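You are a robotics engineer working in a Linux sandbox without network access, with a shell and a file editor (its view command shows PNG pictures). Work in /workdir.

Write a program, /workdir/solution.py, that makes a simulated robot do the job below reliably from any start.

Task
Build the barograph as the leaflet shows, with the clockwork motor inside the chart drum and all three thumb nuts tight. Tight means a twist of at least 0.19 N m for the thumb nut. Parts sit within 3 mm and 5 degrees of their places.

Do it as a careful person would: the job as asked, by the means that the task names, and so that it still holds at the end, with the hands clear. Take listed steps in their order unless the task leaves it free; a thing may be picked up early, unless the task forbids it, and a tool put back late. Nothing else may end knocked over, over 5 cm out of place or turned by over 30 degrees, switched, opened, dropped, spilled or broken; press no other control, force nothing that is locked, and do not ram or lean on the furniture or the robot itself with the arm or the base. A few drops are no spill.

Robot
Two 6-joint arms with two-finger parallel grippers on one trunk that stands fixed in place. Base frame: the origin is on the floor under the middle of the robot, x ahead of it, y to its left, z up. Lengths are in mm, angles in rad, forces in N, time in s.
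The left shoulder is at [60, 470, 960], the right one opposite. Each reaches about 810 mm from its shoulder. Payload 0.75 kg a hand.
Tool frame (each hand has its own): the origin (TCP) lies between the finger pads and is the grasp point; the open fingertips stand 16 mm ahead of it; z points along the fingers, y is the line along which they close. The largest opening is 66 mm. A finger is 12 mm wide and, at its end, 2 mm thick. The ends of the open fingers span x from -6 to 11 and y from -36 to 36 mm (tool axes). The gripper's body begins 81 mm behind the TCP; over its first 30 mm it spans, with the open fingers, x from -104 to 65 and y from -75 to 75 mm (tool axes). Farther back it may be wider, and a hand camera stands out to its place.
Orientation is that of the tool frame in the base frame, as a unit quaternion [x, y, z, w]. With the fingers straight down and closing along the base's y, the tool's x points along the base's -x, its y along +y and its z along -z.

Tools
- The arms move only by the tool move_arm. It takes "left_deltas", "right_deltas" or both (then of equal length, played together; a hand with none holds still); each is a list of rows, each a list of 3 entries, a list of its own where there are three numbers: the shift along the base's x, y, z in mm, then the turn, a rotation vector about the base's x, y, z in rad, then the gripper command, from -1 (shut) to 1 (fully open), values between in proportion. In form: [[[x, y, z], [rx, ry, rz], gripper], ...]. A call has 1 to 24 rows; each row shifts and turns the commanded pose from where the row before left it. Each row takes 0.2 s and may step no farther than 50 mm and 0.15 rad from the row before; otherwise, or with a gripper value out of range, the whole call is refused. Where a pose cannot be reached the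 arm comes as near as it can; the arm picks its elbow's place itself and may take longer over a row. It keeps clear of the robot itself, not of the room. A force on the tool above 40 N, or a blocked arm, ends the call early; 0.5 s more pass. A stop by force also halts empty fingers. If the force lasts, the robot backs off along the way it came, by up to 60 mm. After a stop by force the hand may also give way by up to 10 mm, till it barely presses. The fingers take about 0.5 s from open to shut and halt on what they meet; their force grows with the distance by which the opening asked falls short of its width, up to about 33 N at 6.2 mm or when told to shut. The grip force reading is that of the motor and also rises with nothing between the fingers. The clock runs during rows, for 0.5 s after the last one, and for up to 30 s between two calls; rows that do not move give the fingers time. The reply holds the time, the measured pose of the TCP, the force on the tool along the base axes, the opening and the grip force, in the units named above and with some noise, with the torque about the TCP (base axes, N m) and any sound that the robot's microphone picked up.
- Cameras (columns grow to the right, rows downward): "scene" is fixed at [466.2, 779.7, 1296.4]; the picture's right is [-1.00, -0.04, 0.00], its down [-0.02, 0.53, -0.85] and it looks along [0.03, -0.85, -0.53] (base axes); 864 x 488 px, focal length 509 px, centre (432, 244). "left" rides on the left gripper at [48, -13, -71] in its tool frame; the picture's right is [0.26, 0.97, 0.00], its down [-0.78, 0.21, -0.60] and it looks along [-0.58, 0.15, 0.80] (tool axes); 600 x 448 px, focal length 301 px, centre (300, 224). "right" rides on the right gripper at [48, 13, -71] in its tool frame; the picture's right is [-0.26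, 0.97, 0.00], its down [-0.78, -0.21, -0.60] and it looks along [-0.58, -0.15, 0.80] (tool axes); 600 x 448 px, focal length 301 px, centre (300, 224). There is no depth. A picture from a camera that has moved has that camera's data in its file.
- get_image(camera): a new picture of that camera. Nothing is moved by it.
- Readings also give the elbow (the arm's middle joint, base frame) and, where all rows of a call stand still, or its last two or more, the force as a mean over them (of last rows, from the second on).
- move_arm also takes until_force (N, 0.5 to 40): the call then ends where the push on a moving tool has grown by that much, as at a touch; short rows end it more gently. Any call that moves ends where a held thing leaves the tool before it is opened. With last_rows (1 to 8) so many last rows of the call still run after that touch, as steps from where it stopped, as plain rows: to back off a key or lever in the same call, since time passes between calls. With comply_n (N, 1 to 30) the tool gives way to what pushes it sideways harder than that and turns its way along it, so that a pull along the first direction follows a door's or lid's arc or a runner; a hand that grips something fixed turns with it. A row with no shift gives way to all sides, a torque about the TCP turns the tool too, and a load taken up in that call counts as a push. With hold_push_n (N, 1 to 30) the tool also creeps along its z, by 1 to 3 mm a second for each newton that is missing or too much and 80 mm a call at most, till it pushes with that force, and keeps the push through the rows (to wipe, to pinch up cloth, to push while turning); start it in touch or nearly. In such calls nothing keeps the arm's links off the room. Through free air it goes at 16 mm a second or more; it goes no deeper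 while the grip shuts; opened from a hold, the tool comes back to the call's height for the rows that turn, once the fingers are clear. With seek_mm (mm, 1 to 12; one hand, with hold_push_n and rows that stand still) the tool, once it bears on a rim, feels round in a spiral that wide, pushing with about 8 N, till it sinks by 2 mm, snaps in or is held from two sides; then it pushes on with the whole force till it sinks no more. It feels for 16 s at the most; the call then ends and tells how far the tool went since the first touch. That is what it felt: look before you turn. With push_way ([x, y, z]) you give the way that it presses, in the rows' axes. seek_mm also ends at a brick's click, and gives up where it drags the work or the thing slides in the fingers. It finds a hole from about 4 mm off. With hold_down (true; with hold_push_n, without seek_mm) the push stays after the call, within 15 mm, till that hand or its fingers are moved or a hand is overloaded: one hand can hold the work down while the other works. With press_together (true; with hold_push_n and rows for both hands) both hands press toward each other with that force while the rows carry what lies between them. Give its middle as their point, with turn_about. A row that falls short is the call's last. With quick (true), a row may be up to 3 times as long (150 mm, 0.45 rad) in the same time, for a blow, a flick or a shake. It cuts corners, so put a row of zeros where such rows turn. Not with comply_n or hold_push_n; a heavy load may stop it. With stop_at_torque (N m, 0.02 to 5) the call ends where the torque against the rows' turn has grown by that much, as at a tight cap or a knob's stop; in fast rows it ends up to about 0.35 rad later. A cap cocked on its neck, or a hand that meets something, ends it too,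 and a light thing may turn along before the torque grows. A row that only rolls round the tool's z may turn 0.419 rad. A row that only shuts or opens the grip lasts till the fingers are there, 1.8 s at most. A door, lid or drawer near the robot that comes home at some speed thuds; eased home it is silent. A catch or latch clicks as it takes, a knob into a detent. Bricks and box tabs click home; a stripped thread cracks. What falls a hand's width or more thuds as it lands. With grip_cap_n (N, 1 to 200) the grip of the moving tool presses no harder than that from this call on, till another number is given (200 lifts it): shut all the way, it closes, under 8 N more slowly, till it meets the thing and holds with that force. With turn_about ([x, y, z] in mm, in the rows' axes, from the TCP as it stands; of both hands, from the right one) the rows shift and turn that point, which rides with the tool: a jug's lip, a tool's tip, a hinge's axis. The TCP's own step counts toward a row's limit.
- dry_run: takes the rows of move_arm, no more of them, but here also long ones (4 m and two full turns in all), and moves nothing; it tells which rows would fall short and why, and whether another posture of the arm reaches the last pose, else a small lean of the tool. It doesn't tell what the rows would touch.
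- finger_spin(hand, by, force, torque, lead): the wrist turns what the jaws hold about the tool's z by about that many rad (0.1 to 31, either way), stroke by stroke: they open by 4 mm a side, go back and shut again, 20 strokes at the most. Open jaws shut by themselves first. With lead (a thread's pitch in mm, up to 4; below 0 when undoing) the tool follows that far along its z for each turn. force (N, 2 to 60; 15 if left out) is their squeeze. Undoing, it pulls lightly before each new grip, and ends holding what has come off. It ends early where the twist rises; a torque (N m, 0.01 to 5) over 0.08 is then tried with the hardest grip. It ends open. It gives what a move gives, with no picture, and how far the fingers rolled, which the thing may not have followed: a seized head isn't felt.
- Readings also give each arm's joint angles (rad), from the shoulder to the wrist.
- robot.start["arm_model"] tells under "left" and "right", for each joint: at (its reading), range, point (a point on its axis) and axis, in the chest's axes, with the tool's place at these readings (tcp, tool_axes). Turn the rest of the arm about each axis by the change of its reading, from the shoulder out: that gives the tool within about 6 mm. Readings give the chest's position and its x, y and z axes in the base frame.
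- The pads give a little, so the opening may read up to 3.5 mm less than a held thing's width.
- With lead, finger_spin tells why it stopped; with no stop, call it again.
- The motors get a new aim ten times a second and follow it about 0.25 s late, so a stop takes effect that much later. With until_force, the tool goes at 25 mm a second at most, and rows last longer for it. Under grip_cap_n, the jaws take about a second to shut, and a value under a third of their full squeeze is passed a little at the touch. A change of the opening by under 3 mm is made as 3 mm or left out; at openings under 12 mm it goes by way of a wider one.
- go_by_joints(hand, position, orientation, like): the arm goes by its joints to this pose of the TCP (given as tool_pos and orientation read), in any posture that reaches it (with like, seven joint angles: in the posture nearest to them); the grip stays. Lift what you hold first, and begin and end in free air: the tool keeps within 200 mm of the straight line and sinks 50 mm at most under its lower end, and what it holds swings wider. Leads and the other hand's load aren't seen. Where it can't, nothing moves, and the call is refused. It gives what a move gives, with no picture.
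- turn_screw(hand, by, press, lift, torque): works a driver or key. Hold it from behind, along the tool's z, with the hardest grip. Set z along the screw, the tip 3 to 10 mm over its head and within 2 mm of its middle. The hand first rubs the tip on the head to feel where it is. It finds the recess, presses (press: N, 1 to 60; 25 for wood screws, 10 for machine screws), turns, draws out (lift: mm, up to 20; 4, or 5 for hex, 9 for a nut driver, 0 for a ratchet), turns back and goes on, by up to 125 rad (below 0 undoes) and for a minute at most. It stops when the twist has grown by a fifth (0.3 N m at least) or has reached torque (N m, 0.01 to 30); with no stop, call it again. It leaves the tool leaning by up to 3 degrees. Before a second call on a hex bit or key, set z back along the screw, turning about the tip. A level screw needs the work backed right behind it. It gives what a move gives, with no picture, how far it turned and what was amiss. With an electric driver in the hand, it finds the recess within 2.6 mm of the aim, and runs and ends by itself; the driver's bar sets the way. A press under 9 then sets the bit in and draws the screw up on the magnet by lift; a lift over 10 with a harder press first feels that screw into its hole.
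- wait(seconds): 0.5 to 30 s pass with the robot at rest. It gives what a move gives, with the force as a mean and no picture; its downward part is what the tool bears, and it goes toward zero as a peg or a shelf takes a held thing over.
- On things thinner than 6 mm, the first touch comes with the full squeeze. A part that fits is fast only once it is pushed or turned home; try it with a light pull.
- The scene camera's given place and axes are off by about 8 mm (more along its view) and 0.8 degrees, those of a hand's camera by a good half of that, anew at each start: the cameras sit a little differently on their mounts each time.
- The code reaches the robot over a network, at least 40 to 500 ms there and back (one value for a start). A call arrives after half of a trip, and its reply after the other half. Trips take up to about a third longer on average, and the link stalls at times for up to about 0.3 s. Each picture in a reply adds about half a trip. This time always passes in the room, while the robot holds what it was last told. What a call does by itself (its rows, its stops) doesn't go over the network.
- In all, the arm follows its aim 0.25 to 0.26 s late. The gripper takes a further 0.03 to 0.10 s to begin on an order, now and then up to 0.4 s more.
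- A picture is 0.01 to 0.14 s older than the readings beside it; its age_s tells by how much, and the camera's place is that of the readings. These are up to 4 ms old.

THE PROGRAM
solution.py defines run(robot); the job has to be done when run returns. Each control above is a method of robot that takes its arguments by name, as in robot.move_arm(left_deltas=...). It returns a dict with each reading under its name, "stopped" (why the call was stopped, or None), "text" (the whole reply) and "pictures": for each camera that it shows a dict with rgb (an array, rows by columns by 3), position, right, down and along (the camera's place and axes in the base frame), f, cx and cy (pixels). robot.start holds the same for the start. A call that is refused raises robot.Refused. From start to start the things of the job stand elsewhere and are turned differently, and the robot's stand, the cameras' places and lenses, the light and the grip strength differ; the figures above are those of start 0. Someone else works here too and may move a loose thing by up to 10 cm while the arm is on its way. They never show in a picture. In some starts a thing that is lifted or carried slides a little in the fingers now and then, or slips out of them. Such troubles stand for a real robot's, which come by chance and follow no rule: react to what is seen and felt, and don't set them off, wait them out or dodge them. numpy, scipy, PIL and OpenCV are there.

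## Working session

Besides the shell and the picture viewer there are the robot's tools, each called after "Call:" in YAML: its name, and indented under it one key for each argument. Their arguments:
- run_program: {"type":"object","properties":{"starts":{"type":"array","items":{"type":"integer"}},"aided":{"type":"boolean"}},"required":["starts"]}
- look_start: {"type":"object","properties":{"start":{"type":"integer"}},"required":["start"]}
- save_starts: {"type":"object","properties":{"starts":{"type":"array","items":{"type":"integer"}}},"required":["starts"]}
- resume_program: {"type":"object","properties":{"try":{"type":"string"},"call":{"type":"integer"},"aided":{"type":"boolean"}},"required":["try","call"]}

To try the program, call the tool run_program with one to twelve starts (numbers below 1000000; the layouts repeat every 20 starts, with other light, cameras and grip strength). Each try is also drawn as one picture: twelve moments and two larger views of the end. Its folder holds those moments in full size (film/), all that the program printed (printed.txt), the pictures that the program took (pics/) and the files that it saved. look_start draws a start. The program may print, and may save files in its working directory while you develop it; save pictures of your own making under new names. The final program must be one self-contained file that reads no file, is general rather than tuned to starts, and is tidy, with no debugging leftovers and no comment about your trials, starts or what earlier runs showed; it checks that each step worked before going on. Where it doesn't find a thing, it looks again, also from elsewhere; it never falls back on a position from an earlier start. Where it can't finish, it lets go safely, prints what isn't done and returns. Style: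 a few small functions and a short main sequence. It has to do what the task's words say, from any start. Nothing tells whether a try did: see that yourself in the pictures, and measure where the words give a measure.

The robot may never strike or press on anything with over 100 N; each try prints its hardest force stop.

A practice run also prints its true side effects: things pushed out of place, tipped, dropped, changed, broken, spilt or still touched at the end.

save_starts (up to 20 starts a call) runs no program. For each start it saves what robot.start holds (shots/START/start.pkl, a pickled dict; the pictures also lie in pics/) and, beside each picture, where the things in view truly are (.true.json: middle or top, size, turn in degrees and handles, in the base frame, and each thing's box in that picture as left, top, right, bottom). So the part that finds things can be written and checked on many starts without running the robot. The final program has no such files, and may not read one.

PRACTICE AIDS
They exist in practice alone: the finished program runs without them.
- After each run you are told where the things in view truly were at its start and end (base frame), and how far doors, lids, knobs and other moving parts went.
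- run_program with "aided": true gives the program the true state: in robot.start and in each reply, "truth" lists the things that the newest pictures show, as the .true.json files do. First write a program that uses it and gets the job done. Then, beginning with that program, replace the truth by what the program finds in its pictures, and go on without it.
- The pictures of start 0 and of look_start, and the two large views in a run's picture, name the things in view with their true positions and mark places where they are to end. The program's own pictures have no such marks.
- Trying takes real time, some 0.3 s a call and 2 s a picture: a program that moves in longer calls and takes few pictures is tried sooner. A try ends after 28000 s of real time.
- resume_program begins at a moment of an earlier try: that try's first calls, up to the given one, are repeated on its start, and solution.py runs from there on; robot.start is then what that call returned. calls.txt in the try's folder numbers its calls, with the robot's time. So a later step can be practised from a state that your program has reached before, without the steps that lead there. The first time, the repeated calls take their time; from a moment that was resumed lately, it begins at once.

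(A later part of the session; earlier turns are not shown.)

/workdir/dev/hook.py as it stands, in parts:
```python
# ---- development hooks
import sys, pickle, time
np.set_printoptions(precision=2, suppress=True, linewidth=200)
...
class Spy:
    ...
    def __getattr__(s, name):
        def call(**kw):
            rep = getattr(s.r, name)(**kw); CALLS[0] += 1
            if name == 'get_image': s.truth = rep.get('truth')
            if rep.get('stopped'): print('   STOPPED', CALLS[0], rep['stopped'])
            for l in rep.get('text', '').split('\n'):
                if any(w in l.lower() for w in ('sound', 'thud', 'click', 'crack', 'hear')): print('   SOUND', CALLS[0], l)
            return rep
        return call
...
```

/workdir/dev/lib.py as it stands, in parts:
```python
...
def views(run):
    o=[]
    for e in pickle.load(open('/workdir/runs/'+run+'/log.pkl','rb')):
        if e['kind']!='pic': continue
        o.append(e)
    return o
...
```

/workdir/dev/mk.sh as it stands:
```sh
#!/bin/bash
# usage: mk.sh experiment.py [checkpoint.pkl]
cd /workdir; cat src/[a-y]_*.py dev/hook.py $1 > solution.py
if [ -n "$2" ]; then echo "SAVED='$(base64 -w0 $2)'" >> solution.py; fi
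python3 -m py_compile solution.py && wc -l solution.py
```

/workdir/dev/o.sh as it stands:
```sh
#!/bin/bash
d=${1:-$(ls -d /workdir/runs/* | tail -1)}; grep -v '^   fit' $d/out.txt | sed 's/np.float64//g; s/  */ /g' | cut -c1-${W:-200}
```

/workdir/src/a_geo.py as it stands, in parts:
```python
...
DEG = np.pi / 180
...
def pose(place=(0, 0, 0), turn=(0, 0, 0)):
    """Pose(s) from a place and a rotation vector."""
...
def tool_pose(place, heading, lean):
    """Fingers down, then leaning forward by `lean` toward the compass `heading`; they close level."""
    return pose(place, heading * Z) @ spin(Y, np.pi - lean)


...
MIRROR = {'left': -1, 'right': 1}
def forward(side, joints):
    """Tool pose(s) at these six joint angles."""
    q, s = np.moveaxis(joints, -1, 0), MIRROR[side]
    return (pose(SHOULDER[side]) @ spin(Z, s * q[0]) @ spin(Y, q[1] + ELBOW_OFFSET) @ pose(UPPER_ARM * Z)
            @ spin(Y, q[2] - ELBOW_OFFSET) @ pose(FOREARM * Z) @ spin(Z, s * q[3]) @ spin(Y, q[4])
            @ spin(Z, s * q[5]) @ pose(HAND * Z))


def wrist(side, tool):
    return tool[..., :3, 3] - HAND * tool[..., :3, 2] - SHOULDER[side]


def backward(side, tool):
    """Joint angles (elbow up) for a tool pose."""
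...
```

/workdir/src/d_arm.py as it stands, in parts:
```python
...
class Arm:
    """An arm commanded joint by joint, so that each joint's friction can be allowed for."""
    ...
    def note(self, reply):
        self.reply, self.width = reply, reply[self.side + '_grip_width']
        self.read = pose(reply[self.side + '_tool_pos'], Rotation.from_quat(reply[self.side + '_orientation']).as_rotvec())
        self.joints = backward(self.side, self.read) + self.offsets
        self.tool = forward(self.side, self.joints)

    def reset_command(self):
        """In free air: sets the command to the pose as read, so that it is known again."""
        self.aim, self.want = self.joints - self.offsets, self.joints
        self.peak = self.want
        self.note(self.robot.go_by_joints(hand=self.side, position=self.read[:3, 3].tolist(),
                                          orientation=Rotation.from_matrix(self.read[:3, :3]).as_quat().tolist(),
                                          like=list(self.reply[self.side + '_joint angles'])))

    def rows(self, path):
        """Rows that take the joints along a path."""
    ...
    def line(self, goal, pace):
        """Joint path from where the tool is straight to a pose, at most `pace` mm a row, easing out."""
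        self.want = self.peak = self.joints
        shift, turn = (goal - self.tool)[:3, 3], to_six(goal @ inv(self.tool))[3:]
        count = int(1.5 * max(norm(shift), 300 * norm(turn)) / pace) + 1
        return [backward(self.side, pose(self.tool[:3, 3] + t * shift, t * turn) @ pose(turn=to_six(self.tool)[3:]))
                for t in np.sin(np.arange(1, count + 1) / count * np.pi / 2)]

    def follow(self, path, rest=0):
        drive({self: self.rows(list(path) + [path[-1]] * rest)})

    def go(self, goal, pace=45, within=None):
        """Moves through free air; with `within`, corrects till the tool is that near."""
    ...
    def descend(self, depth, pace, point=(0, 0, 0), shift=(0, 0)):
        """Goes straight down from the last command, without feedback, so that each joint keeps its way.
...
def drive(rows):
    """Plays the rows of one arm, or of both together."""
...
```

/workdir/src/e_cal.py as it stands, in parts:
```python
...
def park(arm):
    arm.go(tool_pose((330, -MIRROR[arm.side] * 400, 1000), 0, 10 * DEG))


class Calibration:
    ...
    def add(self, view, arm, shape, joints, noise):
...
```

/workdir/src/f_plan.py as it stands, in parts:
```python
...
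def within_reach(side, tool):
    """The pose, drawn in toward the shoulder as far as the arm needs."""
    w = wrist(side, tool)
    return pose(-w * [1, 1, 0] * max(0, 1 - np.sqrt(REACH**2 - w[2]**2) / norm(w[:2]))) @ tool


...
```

View /tmp/m.png

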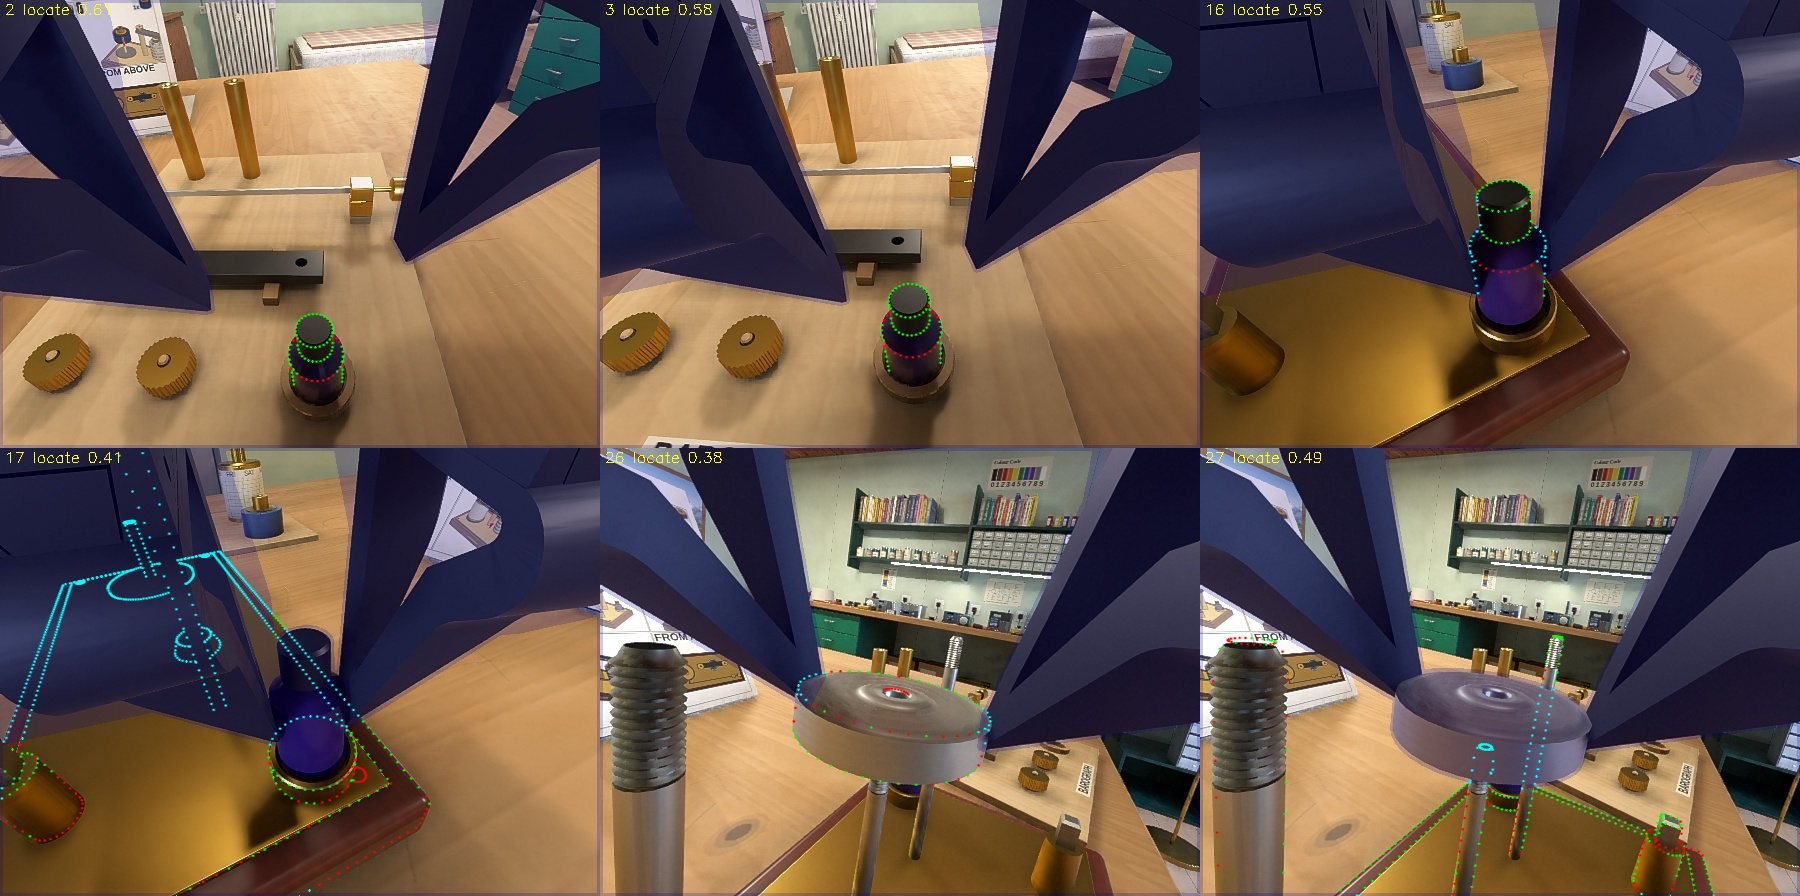

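```bash
cd /workdir; python3 - <<'E'
p='/workdir/dev/hook.py'; s=open(p).read()
s=s.replace("""                if any(w in l.lower() for w in ('sound', 'thud', 'click', 'crack', 'hear')): print('   SOUND', CALLS[0], l)
""","""                key = re.sub(r'[-+0-9.,\\[\\] ]+', ' ', l)
                if any(w in l.lower() for w in ('sound', 'thud', 'click', 'crack', 'hear', 'short', 'reach')) or (name != 'get_image' and SEEN and key not in SEEN): print('   TEXT', CALLS[0], l[:400])
                new.add(key)
            if name == 'move_arm': SEEN.update(new)
""").replace("            for l in rep.get('text'","            new = set()\n            for l in rep.get('text'").replace("import sys, pickle, time","import sys, pickle, time, re\nSEEN = set()")
open(p,'w').write(s)
E
cat > dev/t.py <<'E'
from lib import *
E=views('011_start1')
for e in E[15:22]: print(e['call'],e['tool'][:3,3],e['tool'][:3,2],e['read'],norm(wrist('left',e['tool'])))
E
python3 dev/t.py; ls runs/011_start1/film runs/011_start1 | grep -v fit; head -c 600 runs/011_start1/printed.txt
```

```text
182 [521.39 -17.46 880.96] [ 0.2  -0.66 -0.73] [ 0.69  0.84  1.02  0.64  0.75 -1.  ] 556.2206294345253
184 [519.72 -18.11 876.15] [ 0.19 -0.66 -0.73] [ 0.69  0.85  1.02  0.65  0.75 -1.02] 555.6766994781427
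189 [518.59 -17.79 895.33] [ 0.19 -0.66 -0.73] [ 0.69  0.83  1.    0.62  0.79 -0.97] 558.0777406302302
193 [488.49 347.02 890.4 ] [ 0.67 -0.19 -0.72] [ 0.27  0.12  2.25 -1.    0.05  1.02] 315.9501182028619
205 [484.85 345.78 859.97] [ 0.63 -0.18 -0.76] [ 0.28  0.2   2.24 -2.36  0.06  2.37] 316.77755672133634
241 [ 543.37   29.55 1109.75] [ 0.31 -0.61 -0.73] [ 0.64  0.84  0.25  0.33  1.41 -0.44] 605.7508459763657
247 [ 534.8    11.42 1049.18] [ 0.27 -0.62 -0.74] [ 0.66  0.71  0.69  0.4   1.13 -0.6 ] 588.0214260125343
runs/011_start1:
calls.txt
cp_caps.pkl
cp_nut.pkl
film
film.png
log.pkl
out.txt
pics
printed.txt
solution.py

runs/011_start1/film:
00_140s.png
01_175s.png
02_248s.png
03_313s.png
04_444s.png
05_549s.png
06_762s.png
07_948s.png
08_1309s.png
09_1613s.png
10_2100s.png
11_2219s.png
```

```bash
cd /workdir; cat > dev/x5.py <<'E'
def main(robot):
    arms = [Arm(robot, s) for s in ('left', 'right')]
    for a in arms: a.reset_command(); park(a); a.lag[:] = 0
    def both(f): drive({a: a.rows(f(a)) for a in arms})
    for x, y, z, h, l in ((480, 330, 900, 20, 10), (510, 60, 930, 75, 42), (510, 90, 930, 50, 15), (640, 330, 900, 20, 20)):
        both(lambda a: a.line(within_reach(a.side, tool_pose((x, -MIRROR[a.side] * (y + 60), z), MIRROR[a.side] * h * DEG, l * DEG)), 40))
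        res = {a: [] for a in arms}
        sg = np.array([1, 1, -1, 1, 1, 1])
        for s in (1, -1, 1):
            both(lambda a: [a.want + s * sg * np.array([.004, .012, .008, .006, .006, .006]) * (k + 1) for k in range(6)] )
            seen = {a: [] for a in arms}
            for k in range(4):
                both(lambda a: [a.want + s * sg * 0.0027] * 2)
                for a in arms: seen[a].append(a.joints - a.aim)
            rep = robot.wait(seconds=4)
            for a in arms:
                a.note(rep); res[a].append((np.mean(seen[a], 0) * 1000, np.ptp(seen[a], axis=0) * 1000, (a.joints - a.aim - seen[a][-1]) * 1000))
        for a in arms:
            r = res[a]; up = (r[0][0] + r[2][0]) / 2
            print(a.side[0], a.joints.round(1), 'width', ((r[1][0] - up) * sg).round(1), 'mid', ((r[1][0] + up) / 2).round(1), 'rep', (r[0][0] - r[2][0]).round(0), 'ptp', np.max([x[1] for x in r], 0).round(0), 'creep', r[1][2].round(0))
E
dev/mk.sh dev/x5.py
```

```text
742 solution.py
```

Call:
run_program:
  starts: [1,7,9]
  aided: true

```text
start 1: the program ran to its end; ended at 141 s after 80 calls; force stops 0; side effects: none; picture: runs/012_start1/film.png
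truly, at the start (base frame, mm): aneroid capsule middle [476.0, 276.0, 754.0], turned -94.0 degrees; aneroid capsule middle [482.0, 346.0, 754.0], turned -94.0 degrees; aneroid capsule middle [551.0, 270.0, 754.0], turned -94.0 degrees; aneroid capsule middle [556.0, 340.0, 754.0], turned -94.0 degrees; aneroid capsule middle [562.0, 410.0, 754.0], turned -94.0 degrees; brass pillar middle [665.0, -284.0, 794.0], turned -99.0 degrees; brass pillar middle [655.0, -344.0, 794.0], turned -99.0 degrees; cross beam middle [516.0, -326.0, 760.0], turned -99.0 degrees; clockwork motor middle [656.0, 262.0, 772.0], turned -94.0 degrees; chart drum middle [664.0, 372.0, 796.0], turned -94.0 degrees; pen arm middle [580.0, -352.0, 770.0], turned -99.0 degrees; ink bottle middle [441.0, -384.0, 771.0], turned -99.0 degrees; thumb nut middle [462.0, -251.0, 755.0], turned -99.0 degrees; thumb nut middle [453.0, -310.0, 755.0], turned -99.0 degrees; thumb nut middle [487.0, 419.0, 755.0], turned -94.0 degrees; barograph plinth middle [592.0, 0.0, 812.0], turned -90.0 degrees
truly, at the end (base frame, mm): aneroid capsule middle [476.0, 276.0, 754.0], turned -94.0 degrees; aneroid capsule middle [482.0, 346.0, 754.0], turned -94.0 degrees; aneroid capsule middle [551.0, 270.0, 754.0], turned -94.0 degrees; aneroid capsule middle [556.0, 340.0, 754.0], turned -94.0 degrees; aneroid capsule middle [562.0, 410.0, 754.0], turned -94.0 degrees; brass pillar middle [665.0, -284.0, 794.0], turned -99.0 degrees; brass pillar middle [655.0, -344.0, 794.0], turned -99.0 degrees; cross beam middle [516.0, -326.0, 760.0], turned -99.0 degrees; clockwork motor middle [656.0, 262.0, 772.0], turned -94.0 degrees; chart drum middle [664.0, 372.0, 796.0], turned -94.0 degrees; pen arm middle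 [580.0, -352.0, 770.0], turned -99.0 degrees; ink bottle middle [441.0, -384.0, 771.0], turned -99.0 degrees; thumb nut middle [462.0, -251.0, 755.0], turned -99.0 degrees; thumb nut middle [453.0, -310.0, 755.0], turned -99.0 degrees; thumb nut middle [487.0, 419.0, 755.0], turned -94.0 degrees; barograph drum board middle [576.0, 334.0, 752.0], turned -94.0 degrees

start 7: the program ran to its end; ended at 143 s after 80 calls; force stops 0; side effects: none; picture: runs/012_start7/film.png
truly, at the start (base frame, mm): aneroid capsule middle [436.0, 158.0, 754.0], turned -82.0 degrees; aneroid capsule middle [426.0, 227.0, 754.0], turned -82.0 degrees; aneroid capsule middle [510.0, 169.0, 754.0], turned -82.0 degrees; aneroid capsule middle [500.0, 238.0, 754.0], turned -82.0 degrees; aneroid capsule middle [490.0, 307.0, 754.0], turned -82.0 degrees; brass pillar middle [627.0, -357.0, 794.0], turned -92.0 degrees; brass pillar middle [625.0, -417.0, 794.0], turned -92.0 degrees; cross beam middle [485.0, -418.0, 760.0], turned -92.0 degrees; clockwork motor middle [614.0, 184.0, 772.0], turned -82.0 degrees; chart drum middle [598.0, 292.0, 796.0], turned -82.0 degrees; pen arm middle [551.0, -435.0, 770.0], turned -92.0 degrees; ink bottle middle [418.0, -486.0, 771.0], turned -92.0 degrees; thumb nut middle [422.0, -351.0, 755.0], turned -92.0 degrees; thumb nut middle [420.0, -411.0, 755.0], turned -92.0 degrees; thumb nut middle [416.0, 300.0, 755.0], turned -82.0 degrees; barograph plinth middle [542.0, -100.0, 812.0], turned -90.0 degrees
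truly, at the end (base frame, mm): aneroid capsule middle [436.0, 158.0, 754.0], turned -82.0 degrees; aneroid capsule middle [426.0, 227.0, 754.0], turned -82.0 degrees; aneroid capsule middle [510.0, 169.0, 754.0], turned -82.0 degrees; aneroid capsule middle [500.0, 238.0, 754.0], turned -82.0 degrees; aneroid capsule middle [490.0, 307.0, 754.0], turned -82.0 degrees; brass pillar middle [627.0, -357.0, 794.0], turned -92.0 degrees; brass pillar middle [625.0, -417.0, 794.0], turned -92.0 degrees; clockwork motor middle [614.0, 184.0, 772.0], turned -82.0 degrees; chart drum middle [598.0, 292.0, 796.0], turned -82.0 degrees; pen arm middle [551.0, -435.0, 770.0], turned -92.0 degrees; thumb nut middle [416.0, 300.0, 755.0], turned -82.0 degrees; barograph pen board middle [520.0, -429.0, 757.0], turned -92.0 degrees; barograph drum board middle [521.0, 236.0, 752.0], turned -82.0 degrees; barograph plinth middle [542.0, -100.0, 812.0], turned -90.0 degrees; barograph leaflet middle [843.0, -98.0, 873.0], turned -95.0 degrees

start 9: the program ran to its end; ended at 140 s after 80 calls; force stops 0; side effects: none; picture: runs/012_start9/film.png
truly, at the start (base frame, mm): aneroid capsule middle [459.0, 211.0, 754.0], turned -88.0 degrees; aneroid capsule middle [456.0, 281.0, 754.0], turned -88.0 degrees; aneroid capsule middle [534.0, 214.0, 754.0], turned -88.0 degrees; aneroid capsule middle [531.0, 284.0, 754.0], turned -88.0 degrees; aneroid capsule middle [529.0, 354.0, 754.0], turned -88.0 degrees; brass pillar middle [610.0, -309.0, 794.0], turned -93.0 degrees; brass pillar middle [607.0, -369.0, 794.0], turned -93.0 degrees; cross beam middle [467.0, -366.0, 760.0], turned -93.0 degrees; clockwork motor middle [639.0, 218.0, 772.0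], turned -88.0 degrees; chart drum middle [635.0, 328.0, 796.0], turned -88.0 degrees; pen arm middle [533.0, -385.0, 770.0], turned -93.0 degrees; ink bottle middle [398.0, -432.0, 771.0], turned -93.0 degrees; thumb nut middle [406.0, -297.0, 755.0], turned -93.0 degrees; thumb nut middle [402.0, -357.0, 755.0], turned -93.0 degrees; thumb nut middle [454.0, 354.0, 755.0], turned -88.0 degrees; barograph plinth middle [542.0, -50.0, 812.0], turned -90.0 degrees
truly, at the end (base frame, mm): aneroid capsule middle [459.0, 211.0, 754.0], turned -88.0 degrees; aneroid capsule middle [456.0, 281.0, 754.0], turned -88.0 degrees; aneroid capsule middle [534.0, 214.0, 754.0], turned -88.0 degrees; aneroid capsule middle [531.0, 284.0, 754.0], turned -88.0 degrees; aneroid capsule middle [529.0, 354.0, 754.0], turned -88.0 degrees; brass pillar middle [610.0, -309.0, 794.0], turned -93.0 degrees; brass pillar middle [607.0, -369.0, 794.0], turned -93.0 degrees; cross beam middle [467.0, -366.0, 760.0], turned -93.0 degrees; clockwork motor middle [639.0, 218.0, 772.0], turned -88.0 degrees; chart drum middle [637.0, 297.0, 796.0], turned -88.0 degrees; pen arm middle [533.0, -385.0, 770.0], turned -93.0 degrees; ink bottle middle [398.0, -432.0, 771.0], turned -93.0 degrees; thumb nut middle [406.0, -297.0, 755.0], turned -93.0 degrees; thumb nut middle [402.0, -357.0, 755.0], turned -93.0 degrees; thumb nut middle [454.0, 354.0, 755.0], turned -88.0 degrees; barograph drum board middle [551.0, 280.0, 752.0], turned -88.0 degrees
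```

```bash
cd /workdir; for d in runs/012*; do W=260 dev/o.sh $d; done
```

```text
 TEXT 4 right joints allow a turn about the tool's z of: [2.618, -3.316]
 TEXT 11 left_mean force: [-8.59, 2.08, -0.49]
 TEXT 11 right_mean force: [-9.52, -2.55, -0.58]
 TEXT 17 left_mean force: [9.7, -1.71, -1.38]
 TEXT 17 right_mean force: [7.7, 1.96, -2.7]
 TEXT 23 left_mean force: [-8.61, 2.2, -0.53]
 TEXT 23 right_mean force: [-8.65, -2.27, 0.19]
l [ 0.2 0.3 1.8 0.1 1. -0.2] width [ 5.2 35.6 16.1 2. 11. 4.6] mid [-0.3 20.8 5. 0.2 2.1 -2.6] rep [ 2. 1. -4. -3. 5. 5.] ptp [3. 4. 6. 5. 6. 8.] creep [ 1. -0. 0. -3. -0. 2.]
r [ 0.2 0.3 1.8 0.1 0.9 -0.2] width [ 4.4 34.5 15.9 8. 5.7 5.2] mid [-0.3 18.2 8.5 -1.2 -0.8 0.7] rep [ 0. 2. -3. -1. 1. 1.] ptp [ 4. 6. 10. 7. 14. 5.] creep [-0. -0. 0. 0. 0. -1.]
 TEXT 30 left_mean force: [-9.27, 5.26, 0.6]
 TEXT 30 right_mean force: [-9.82, -5.91, 0.2]
 TEXT 36 left_mean force: [9.73, -5.14, -2.67]
 TEXT 36 right_mean force: [11.25, 6.22, -2.06]
 TEXT 42 left_mean force: [-9.26, 5.39, 0.45]
 TEXT 42 right_mean force: [-7.55, -4.7, 0.95]
l [ 0.5 0.6 1.4 0.8 0.8 -1.2] width [ 2.8 39.9 13. 5. 6.7 -2.1] mid [-0.4 25.2 7.6 0.4 -0.7 -4.2] rep [ 1. 1. -1. -1. 1. 3.] ptp [ 3. 6. 10. 11. 11. 15.] creep [0. 0. 0. 0. 0. 0.]
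r [ 0.5 0.6 1.4 0.8 0.8 -1.2] width [ 7.9 39.6 17.5 4.7 5.9 6. ] mid [ 1.2 24.9 6. -3.8 -0.1 3. ] rep [ 1. -3. 4. 1. -5. 0.] ptp [ 3. 5. 8. 9. 6. 15.] creep [0. 0. 0. 0. 0. 0.]
 TEXT 49 left_mean force: [-9.42, 6.77, -0.82]
 TEXT 49 right_mean force: [-9.58, -7.22, -0.83]
 TEXT 55 left_mean force: [12.01, -8.34, -0.16]
 TEXT 55 right_mean force: [6.34, 4.8, -2.8]
 TEXT 61 left_mean force: [-8.04, 6.15, -0.18]
 TEXT 61 right_mean force: [-9.66, -7.27, -0.59]
l [ 0.6 0.6 1.2 0.1 1.2 -0.3] width [ 2.4 43.8 19.3 5.9 10.8 2. ] mid [-0.3 26.7 5. 1.2 1.6 -1.4] rep [ 2. 2. -1. -2. -1. 4.] ptp [ 3. 7. 12. 9. 12. 4.] creep [0. 0. 0. 0. 0. 0.]
r [ 0.6 0.6 1.2 0.1 1.2 -0.3] width [ 7.4 43.5 17.5 2.8 6.7 8.8] mid [ 0.1 26.8 5. -0.5 4.3 -0.1] rep [ 0. -4. 9. 3. -6. -1.] ptp [ 3. 7. 11. 6. 10. 10.] creep [0. 0. 0. 0. 0. 0.]
 TEXT 68 left_mean force: [-13.01, 1.97, -0.12]
 TEXT 68 right_mean force: [-14.92, -2.52, -0.35]
 TEXT 74 left_mean force: [11.52, -1.53, -2.31]
 TEXT 74 right_mean force: [13.32, 1.92, -1.57]
 TEXT 80 left_mean force: [-10.56, 1.76, 0.45]
 TEXT 80 right_mean force: [-14.85, -2.53, -0.46]
l [ 0.1 0.7 1.1 0.1 1. -0.2] width [ 4. 43.3 15.7 4.2 10.9 1.2] mid [-0.1 26.3 5.7 -0.8 1.7 1.7] rep [ 0. 0. -1. 2. 1. -0.] ptp [ 2. 4. 10. 6. 11. 3.] creep [-1. -0. 0. 0. -0. -1.]
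r [ 0.1 0.7 1.1 0.1 1. -0.2] width [ 6.5 45.5 25. 6.6 15.1 4. ] mid [-0.1 30. -2.4 -1.2 10.4 0.1] rep [ 1. 0. 2. -1. -3. 3.] ptp [2. 3. 5. 7. 4. 6.] creep [-0. -0. 0. 0. -0. -0.]
real 92 s cpu 0 s calls 80 pics 0
 TEXT 4 right joints allow a turn about the tool's z of: [2.618, -3.316]
 TEXT 11 left_mean force: [-8.58, 1.71, -0.19]
 TEXT 11 right_mean force: [-8.07, -2.2, -0.1]
 TEXT 17 left_mean force: [10.95, -2.57, -1.81]
 TEXT 17 right_mean force: [8.01, 1.88, -2.89]
 TEXT 23 left_mean force: [-9.07, 2.5, 0.22]
 TEXT 23 right_mean force: [-9.46, -2.5, -0.13]
l [ 0.2 0.3 1.8 0.1 0.9 -0.2] width [ 4.9 41.5 17.4 5.6 10.1 5. ] mid [ 0.9 22.9 3.4 -3.3 2.6 2.2] rep [-1. 2. -2. 1. 1. -1.] ptp [ 2. 7. 11. 9. 12. 12.] creep [-1. -1. 3. 0. -3. -1.]
r [ 0.2 0.3 1.8 0.1 0.9 -0.2] width [ 4.8 41. 17.3 5.7 11. 0.3] mid [-0.4 21.3 7.8 -0.2 -2.3 -2.4] rep [-0. 1. -1. -1. 3. -1.] ptp [3. 6. 7. 7. 8. 6.] creep [ 0. 0. -0. -0. 0. 0.]
 TEXT 30 left_mean force: [-9.56, 5.37, 0.81]
 TEXT 30 right_mean force: [-9.56, -5.82, 1.13]
 TEXT 36 left_mean force: [11.94, -6.45, -2.37]
 TEXT 36 right_mean force: [11.47, 6.41, -2.57]
 TEXT 42 left_mean force: [-3.95, 3.13, 2.4]
 TEXT 42 right_mean force: [-9.58, -5.66, 0.89]
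l [ 0.5 0.6 1.4 0.8 0.8 -1.2] width [ 3.8 47.1 16.9 -0.7 10. 7.6] mid [-0.1 26.3 8.2 -3.6 -2. -0.8] rep [-1. -2. 6. 3. -4. -5.] ptp [2. 3. 7. 6. 9. 5.] creep [ 0. -1. 1. -0. -2. 3.]
r [ 0.5 0.6 1.4 0.8 0.8 -1.2] width [ 5.6 45.9 16.3 0.1 8.2 7.5] mid [ 0.1 26.8 6.9 -3.7 1.2 0.1] rep [-0. 1. -1. -1. 2. -0.] ptp [2. 3. 5. 9. 5. 8.] creep [0. 0. 0. 0. 0. 0.]
 TEXT 49 left_mean force: [-10.28, 7.83, -1.01]
 TEXT 49 right_mean force: [-11.17, -8.54, -1.11]
 TEXT 55 left_mean force: [13.11, -9.26, -0.47]
 TEXT 55 right_mean force: [10.13, 7.35, -1.98]
 TEXT 61 left_mean force: [-0.09, 0.51, 2.39]
 TEXT 61 right_mean force: [-11.2, -8.4, -1.09]
l [ 0.6 0.6 1.2 0.1 1.2 -0.3] width [ 4.2 45.4 15.3 8.8 9.1 4.1] mid [-1.7 29. 1.5 1.8 4.7 -1.1] rep [-0. -1. 1. -1. -3. -2.] ptp [ 3. 8. 12. 6. 9. 4.] creep [0. 0. 0. 0. 0. 0.]
r [ 0.6 0.6 1.2 0.1 1.2 -0.3] width [ 5.4 48.6 18.9 5.3 11.5 5.6] mid [-0.3 28.4 4.9 -0.7 2.6 0.3] rep [-1. 2. -3. 2. 2. -7.] ptp [3. 3. 5. 6. 6. 7.] creep [0. 0. 0. 0. 0. 0.]
 TEXT 68 left_mean force: [-14.8, 2.46, -0.35]
 TEXT 68 right_mean force: [-1.73, -0.78, 2.49]
 TEXT 74 left_mean force: [6.37, -1.26, -4.11]
 TEXT 74 right_mean force: [15.7, 2.25, -2.06]
 TEXT 80 left_mean force: [-7.31, 1.42, 1.34]
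 TEXT 80 right_mean force: [-11.46, -2.04, 0.58]
l [ 0.1 0.7 1.1 0.1 1. -0.2] width [ 4.2 48. 14.6 8. 8.4 1.5] mid [-0.8 29.3 3.5 -0.9 3.8 -0.3] rep [ 1. -2. 3. 0. -3. 2.] ptp [2. 4. 7. 8. 8. 4.] creep [0. 0. 0. 0. 0. 0.]
r [ 0.1 0.7 1.1 0.1 1. -0.2] width [ 5. 48.5 13.9 9.5 7.2 -1.6] mid [-1.3 28.4 5.7 1.2 2.5 -2.4] rep [-0. 3. -5. 1. 1. -1.] ptp [ 4. 7. 15. 6. 13. 4.] creep [0. 0. 0. 0. 0. 0.]
real 92 s cpu 0 s calls 80 pics 0
 TEXT 4 right joints allow a turn about the tool's z of: [2.618, -3.316]
 TEXT 11 left_mean force: [-9.13, 2.33, 0.02]
 TEXT 11 right_mean force: [-9.4, -2.68, -0.52]
 TEXT 17 left_mean force: [9.32, -2.25, -1.92]
 TEXT 17 right_mean force: [10.57, 2.4, -1.3]
 TEXT 23 left_mean force: [-8.3, 2.33, 0.04]
 TEXT 23 right_mean force: [-9.45, -2.6, -0.62]
l [ 0.2 0.3 1.8 0.1 0.9 -0.2] width [ 6.5 35.9 16.3 6.7 10. 3.6] mid [-0.5 22.2 5.2 0.1 2.4 -1.5] rep [-1. 4. -8. 0. 7. 1.] ptp [4. 5. 5. 4. 6. 6.] creep [0. 0. 0. 0. 0. 0.]
r [ 0.2 0.3 1.8 0.1 1. -0.2] width [ 8. 37.5 18.4 6.1 13. 10.5] mid [ 1.2 20. 7.3 -1.5 -0. 2.6] rep [ 0. 1. -2. 5. 1. -2.] ptp [ 3. 3. 5. 12. 10. 8.] creep [0. 0. 0. 0. 0. 0.]
 TEXT 30 left_mean force: [-7.53, 4.8, 1.04]
 TEXT 30 right_mean force: [-5.08, -3.16, 1.46]
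 TEXT 36 left_mean force: [11.24, -6.13, -2.35]
 TEXT 36 right_mean force: [6.49, 3.7, -2.69]
 TEXT 42 left_mean force: [-9.86, 5.53, 0.67]
 TEXT 42 right_mean force: [-10.21, -5.82, 0.46]
l [ 0.5 0.6 1.4 0.8 0.8 -1.2] width [ 5.5 43. 13.8 7.3 4.9 2.3] mid [-0. 26.3 7.9 0.1 0.4 -2.9] rep [ 3. -4. 4. -4. -4. 5.] ptp [ 3. 4. 5. 9. 8. 10.] creep [0. 0. 0. 0. 0. 0.]
r [ 0.5 0.6 1.4 0.8 0.8 -1.2] width [ 4.3 42. 18.4 5.3 14.7 6.2] mid [ 0.6 22.3 12.8 2.2 -3. -5.9] rep [ 1. -4. 7. 0. -3. 0.] ptp [ 3. 6. 11. 6. 10. 6.] creep [-0. -0. 0. 0. 0. -0.]
 TEXT 49 left_mean force: [-9.83, 7.21, -1.04]
 TEXT 49 right_mean force: [-10.98, -8.18, -1.46]
 TEXT 55 left_mean force: [9.96, -7.05, -0.93]
 TEXT 55 right_mean force: [12.7, 8.94, -0.05]
 TEXT 61 left_mean force: [-11.06, 8.38, -1.37]
 TEXT 61 right_mean force: [-11.39, -8.69, -1.51]
l [ 0.6 0.6 1.2 0.1 1.2 -0.3] width [ 4.4 42.4 15.4 6.1 9.4 6.3] mid [ 0.5 24.9 9.4 -1.5 -0.5 1.8] rep [-0. -5. 10. 3. -6. -8.] ptp [ 3. 9. 14. 10. 14. 3.] creep [0. 0. 0. 0. 0. 0.]
r [ 0.6 0.6 1.2 0.1 1.2 -0.3] width [ 3.9 44.8 19.4 7.6 14.1 4.5] mid [ 0.2 26.5 4.1 -0.4 2.9 1.3] rep [ 2. 4. -6. -1. 1. -1.] ptp [ 5. 8. 13. 9. 10. 11.] creep [-0. 0. -0. 0. 0. -0.]
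 TEXT 68 left_mean force: [-14.22, 2.34, -0.28]
 TEXT 68 right_mean force: [-5.9, -1.47, 1.73]
 TEXT 74 left_mean force: [10.53, -1.58, -2.6]
 TEXT 74 right_mean force: [15.65, 2.07, -1.12]
 TEXT 80 left_mean force: [-4.5, 1.05, 1.71]
 TEXT 80 right_mean force: [-5.59, -1.15, 1.57]
l [ 0.1 0.7 1.1 0.1 1. -0.2] width [ 4.5 42.6 14. 6.3 9.4 0.4] mid [-1.2 26.3 7.9 2.9 1.7 -3. ] rep [-2. 4. -7. -0. 2. 4.] ptp [ 2. 6. 13. 6. 10. 6.] creep [0. 0. 0. 0. 0. 0.]
r [ 0.1 0.7 1.1 0.1 1. -0.2] width [ 4.2 41.3 8.8 8.4 5.1 -0.7] mid [-0.7 28. 4.2 1.2 4.3 -2.8] rep [ 2. -1. 7. -0. -3. 1.] ptp [ 3. 5. 11. 6. 9. 7.] creep [0. 0. 0. 0. 0. 0.]
real 92 s cpu 0 s calls 80 pics 0
```

```bash
cd /workdir; sed -i "s/or (name != 'get_image' and SEEN and key not in SEEN)/or (name != 'get_image' and SEEN and key not in SEEN and 'mean force' not in l and 'joints allow' not in l)/" dev/hook.py; cat > dev/x5.py <<'E'
def main(robot):
    a = Arm(robot, 'right'); a.reset_command(); park(a)
    a.go(tool_pose((510, -100, 930), 50 * DEG, 15 * DEG)); a.lag[:] = 0; a.follow([a.want] * 2)
    J = lambda: np.array(a.reply['right_joint angles'])[[0, 1, 3, 4, 5, 6]]
    for j, step, n in ((4, 1.5, 22), (0, 0.75, 20), (2, 2.5, 22)):
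        for s in (1, -1):
            q0 = J(); out = []
            for k in range(n):
                a.follow([a.want + s * step / 1000 * np.eye(6)[j]]); out.append(np.rint((J() - q0) / 0.001534).astype(int))
            out = np.array(out); print('joint', j, 'step', s * step / 1.534, out[:, j], 'others', out[-1])
    for pace in (1, 3):
        a.go(tool_pose((510, -100, 930), 50 * DEG, 15 * DEG)); a.follow([backward('right', pose(-20 * Z) @ forward('right', a.want))] * 2); out = []
        for k in range(14):
            a.descend(pace, 2); out.append((a.tool - forward('right', a.want))[:3, 3])
        print('descend', pace); print(np.array(out).T.round(1))
E
dev/mk.sh dev/x5.py
```

```text
737 solution.py
```

Call:
resume_program:
  try: "012_start1"
  call: 1
  aided: true

```text
start 1: the program ran to its end; ended at 143 s after 164 calls; force stops 0; side effects: none; picture: runs/013_start1/film.png
truly, at the start (base frame, mm): aneroid capsule middle [476.0, 276.0, 754.0], turned -94.0 degrees; aneroid capsule middle [482.0, 346.0, 754.0], turned -94.0 degrees; aneroid capsule middle [551.0, 270.0, 754.0], turned -94.0 degrees; aneroid capsule middle [556.0, 340.0, 754.0], turned -94.0 degrees; aneroid capsule middle [562.0, 410.0, 754.0], turned -94.0 degrees; brass pillar middle [665.0, -284.0, 794.0], turned -99.0 degrees; brass pillar middle [655.0, -344.0, 794.0], turned -99.0 degrees; cross beam middle [516.0, -326.0, 760.0], turned -99.0 degrees; clockwork motor middle [656.0, 262.0, 772.0], turned -94.0 degrees; chart drum middle [664.0, 372.0, 796.0], turned -94.0 degrees; pen arm middle [580.0, -352.0, 770.0], turned -99.0 degrees; ink bottle middle [441.0, -384.0, 771.0], turned -99.0 degrees; thumb nut middle [462.0, -251.0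, 755.0], turned -99.0 degrees; thumb nut middle [453.0, -310.0, 755.0], turned -99.0 degrees; thumb nut middle [487.0, 419.0, 755.0], turned -94.0 degrees; barograph plinth middle [592.0, 0.0, 812.0], turned -90.0 degrees
truly, at the end (base frame, mm): aneroid capsule middle [476.0, 276.0, 754.0], turned -94.0 degrees; aneroid capsule middle [482.0, 346.0, 754.0], turned -94.0 degrees; aneroid capsule middle [551.0, 270.0, 754.0], turned -94.0 degrees; aneroid capsule middle [556.0, 340.0, 754.0], turned -94.0 degrees; aneroid capsule middle [562.0, 410.0, 754.0], turned -94.0 degrees; brass pillar middle [665.0, -284.0, 794.0], turned -99.0 degrees; brass pillar middle [655.0, -344.0, 794.0], turned -99.0 degrees; cross beam middle [516.0, -326.0, 760.0], turned -99.0 degrees; clockwork motor middle [656.0, 262.0, 772.0], turned -94.0 degrees; chart drum middle [664.0, 372.0, 796.0], turned -94.0 degrees; pen arm middle [580.0, -352.0, 770.0], turned -99.0 degrees; ink bottle middle [441.0, -384.0, 771.0], turned -99.0 degrees; thumb nut middle [462.0, -251.0, 755.0], turned -99.0 degrees; thumb nut middle [453.0, -310.0, 755.0], turned -99.0 degrees; thumb nut middle [487.0, 419.0, 755.0], turned -94.0 degrees; barograph plinth middle [592.0, 0.0, 812.0], turned -90.0 degrees
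```

```bash
cd /workdir; W=260 dev/o.sh
```

```text
joint 4 step 0.9778357235984354 [-1 -5 -5 -3 -3 5 5 5 5 5 5 7 7 7 7 7 7 7 18 18 18 17] others [-1 0 10 -1 17 0]
joint 4 step -0.9778357235984354 [ 0 0 0 1 1 1 1 -7 -7 -7 -7 -7 -7 -7 -7 -14 -14 -14 -14 -14 -15 -15] others [ 0 0 -1 1 -15 0]
joint 0 step 0.4889178617992177 [0 0 1 1 3 3 3 4 4 4 4 5 5 5 7 7 7 8 9 9] others [ 9 -1 1 -2 -1 3]
joint 0 step -0.4889178617992177 [ 0 0 0 0 0 0 0 0 -1 -1 -2 -2 -2 -2 -2 -3 -3 -3 -5 -5] others [-5 1 0 0 -5 -1]
joint 2 step 1.6297262059973925 [ 0 5 5 8 9 9 11 12 17 18 18 23 23 25 27 27 31 31 31 37 37 37] others [-2 -1 37 -1 -4 -1]
joint 2 step -1.6297262059973925 [ -1 0 -1 -5 -5 -5 -7 -9 -9 -12 -17 -19 -19 -19 -23 -23 -27 -33 -33 -33 -33 -34] others [ 0 1 -34 0 7 0]
descend 1
[[-0.5 -0.5 -0.5 -0.6 -0.6 -0.8 -0.7 -0.4 -0.2 -0.4 -0.5 -0.7 -0.6 -0.4]
 [-0.2 -0.2 -0.3 -0.2 -0.4 -0.4 -0.5 -0.3 0.2 -0.1 -0.1 -0.3 -0.2 -0.1]
 [-4.2 -3.2 -2.7 -3.1 -4.7 -4.9 -4.8 -4. -4.3 -4.5 -4.1 -4.7 -4.5 -3.8]]
descend 3
[[ -1. -0.6 -0.8 0. -0.3 -0.4 -0.4 -1. -0.5 -0.3 -0.8 -0.3 -0.2 0.1]
 [ 0.2 0.3 -0. 0.4 0.2 -0. 0.2 -0.2 0.1 0.1 -0.3 -0. 0.1 -0.6]
 [-10. -7.4 -6.6 -3.6 -3.4 -3.4 -3.5 -5.6 -3.5 -4.7 -4.7 -3.4 -4.6 -3.6]]
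real 99 s cpu 0 s calls 164 pics 0
```

```bash
cd /workdir; cat > dev/x5.py <<'E'
def main(robot):
    a = Arm(robot, 'right'); a.reset_command(); park(a)
    a.go(tool_pose((510, -100, 930), 50 * DEG, 15 * DEG)); a.lag[:] = 0; a.follow([a.want] * 2)
    J = lambda: np.array(a.reply['right_joint angles'])[[0, 1, 3, 4, 5, 6]]
    for amp, j, step, n in ((.035, 4, 1.5, 16), (.035, 0, 0.75, 16), (.035, 3, 1.5, 14), (0, 4, 1.5, 14)):
        for s in (1, -1):
            q0 = J(); out = []; p0 = a.tool; pos = []
            for k in range(n):
                q = a.want + s * step / 1000 * np.eye(6)[j]
                a.follow([q + amp * np.eye(6)[5], q]); out.append(np.rint((J() - q0) / 0.001534).astype(int)); pos.append(norm((a.tool - p0)[:2, 3]))
            out = np.array(out); print('amp', amp, 'joint', j, 'step %.2f' % (s * step / 1.534), out[:, j], 'others min', out.min(0), 'max', out.max(0), np.round(pos, 1))
E
dev/mk.sh dev/x5.py
```

```text
733 solution.py
```

Call:
resume_program:
  try: "012_start1"
  call: 1
  aided: true

```text
start 1: the program ran to its end; ended at 129 s after 124 calls; force stops 0; side effects: none; picture: runs/014_start1/film.png
truly, at the start (base frame, mm): aneroid capsule middle [476.0, 276.0, 754.0], turned -94.0 degrees; aneroid capsule middle [482.0, 346.0, 754.0], turned -94.0 degrees; aneroid capsule middle [551.0, 270.0, 754.0], turned -94.0 degrees; aneroid capsule middle [556.0, 340.0, 754.0], turned -94.0 degrees; aneroid capsule middle [562.0, 410.0, 754.0], turned -94.0 degrees; brass pillar middle [665.0, -284.0, 794.0], turned -99.0 degrees; brass pillar middle [655.0, -344.0, 794.0], turned -99.0 degrees; cross beam middle [516.0, -326.0, 760.0], turned -99.0 degrees; clockwork motor middle [656.0,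 262.0, 772.0], turned -94.0 degrees; chart drum middle [664.0, 372.0, 796.0], turned -94.0 degrees; pen arm middle [580.0, -352.0, 770.0], turned -99.0 degrees; ink bottle middle [441.0, -384.0, 771.0], turned -99.0 degrees; thumb nut middle [462.0, -251.0, 755.0], turned -99.0 degrees; thumb nut middle [453.0, -310.0, 755.0], turned -99.0 degrees; thumb nut middle [487.0, 419.0, 755.0], turned -94.0 degrees; barograph plinth middle [592.0, 0.0, 812.0], turned -90.0 degrees
truly, at the end (base frame, mm): aneroid capsule middle [476.0, 276.0, 754.0], turned -94.0 degrees; aneroid capsule middle [482.0, 346.0, 754.0], turned -94.0 degrees; aneroid capsule middle [551.0, 270.0, 754.0], turned -94.0 degrees; aneroid capsule middle [556.0, 340.0, 754.0], turned -94.0 degrees; aneroid capsule middle [562.0, 410.0, 754.0], turned -94.0 degrees; brass pillar middle [665.0, -284.0, 794.0], turned -99.0 degrees; brass pillar middle [655.0, -344.0, 794.0], turned -99.0 degrees; cross beam middle [516.0, -326.0, 760.0], turned -99.0 degrees; clockwork motor middle [656.0, 262.0, 772.0], turned -94.0 degrees; chart drum middle [664.0, 372.0, 796.0], turned -94.0 degrees; pen arm middle [580.0, -352.0, 770.0], turned -99.0 degrees; ink bottle middle [441.0, -384.0, 771.0], turned -99.0 degrees; thumb nut middle [462.0, -251.0, 755.0], turned -99.0 degrees; thumb nut middle [453.0, -310.0, 755.0], turned -99.0 degrees; thumb nut middle [487.0, 419.0, 755.0], turned -94.0 degrees; barograph plinth middle [592.0, 0.0, 812.0], turned -90.0 degrees
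```

```bash
cd /workdir; W=260 dev/o.sh
```

```text
amp 0.035 joint 4 step 0.98 [-1 -3 -3 1 2 3 5 3 7 5 7 10 11 9 10 14] others min [ 0 0 3 -3 -3 0] max [ 0 0 9 1 14 7] [0.9 1.3 1.3 2.6 2.9 3.6 4.3 4. 4.9 4.8 4.9 5.8 6.2 5.7 6.1 7. ]
amp 0.035 joint 4 step -0.98 [ -7 -4 0 -5 -8 -8 -9 -10 -10 -12 -15 -14 -12 -16 -16 -15] others min [ 0 0 0 -1 -16 -2] max [0 0 3 1 0 5] [0.7 0.4 0.3 1.4 1.9 1.9 2.3 2.5 2.8 3. 3.4 3.2 2.8 3.9 3.9 3.8]
amp 0.035 joint 0 step 0.49 [0 0 0 0 0 0 1 1 3 3 3 3 5 5 6 7] others min [ 0 0 -3 0 -6 -6] max [7 0 1 1 1 0] [1. 0.4 0.6 0.9 1.8 1.1 1.6 2.2 3.1 3.3 3.4 3.7 5. 5.3 6.1 6.5]
amp 0.035 joint 0 step -0.49 [ 0 0 0 0 0 -1 -1 -1 -3 -3 -4 -4 -5 -5 -6 -6] others min [-6 0 -3 1 -2 -6] max [ 0 0 0 3 3 -1] [0.2 0.5 0.2 0.2 0.3 0.2 1. 1. 1.4 1.9 2.8 2.7 3.7 3.7 4.3 4.3]
amp 0.035 joint 3 step 0.98 [ 1 2 2 2 3 5 6 7 7 8 9 10 11 11] others min [ 0 0 1 1 -9 -1] max [ 0 0 6 11 -3 2] [1.6 1.6 0.7 0.9 1.2 0.7 0.9 1.4 1.2 1.6 1.8 2.2 2.6 2.6]
amp 0.035 joint 3 step -0.98 [ 1 0 0 -2 -2 -2 -5 -5 -5 -8 -9 -9 -9 -12] others min [ -1 0 -2 -12 -1 -5] max [0 0 0 1 5 0] [0.3 0.8 0.1 0.9 1.2 1.3 1.8 2. 1.9 3. 3. 2.8 3.1 3.9]
amp 0 joint 4 step 0.98 [ 0 0 0 0 0 0 8 8 8 8 8 8 7 14] others min [ 0 0 -1 0 0 0] max [ 0 0 0 0 14 0] [0.1 0.1 0.1 0.1 0.1 0.1 2. 2. 2. 2.1 2.1 2.1 2. 3.5]
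amp 0 joint 4 step -0.98 [ 0 -3 -3 -3 -3 -3 -3 -3 -3 -3 -11 -11 -11 -10] others min [ 0 0 -5 0 -11 0] max [0 0 0 0 0 0] [0. 0.5 0.5 0.5 0.6 0.6 2.7 2.7 2.7 2.7 4.5 4.5 4.5 4.5]
real 91 s cpu 0 s calls 124 pics 0
```

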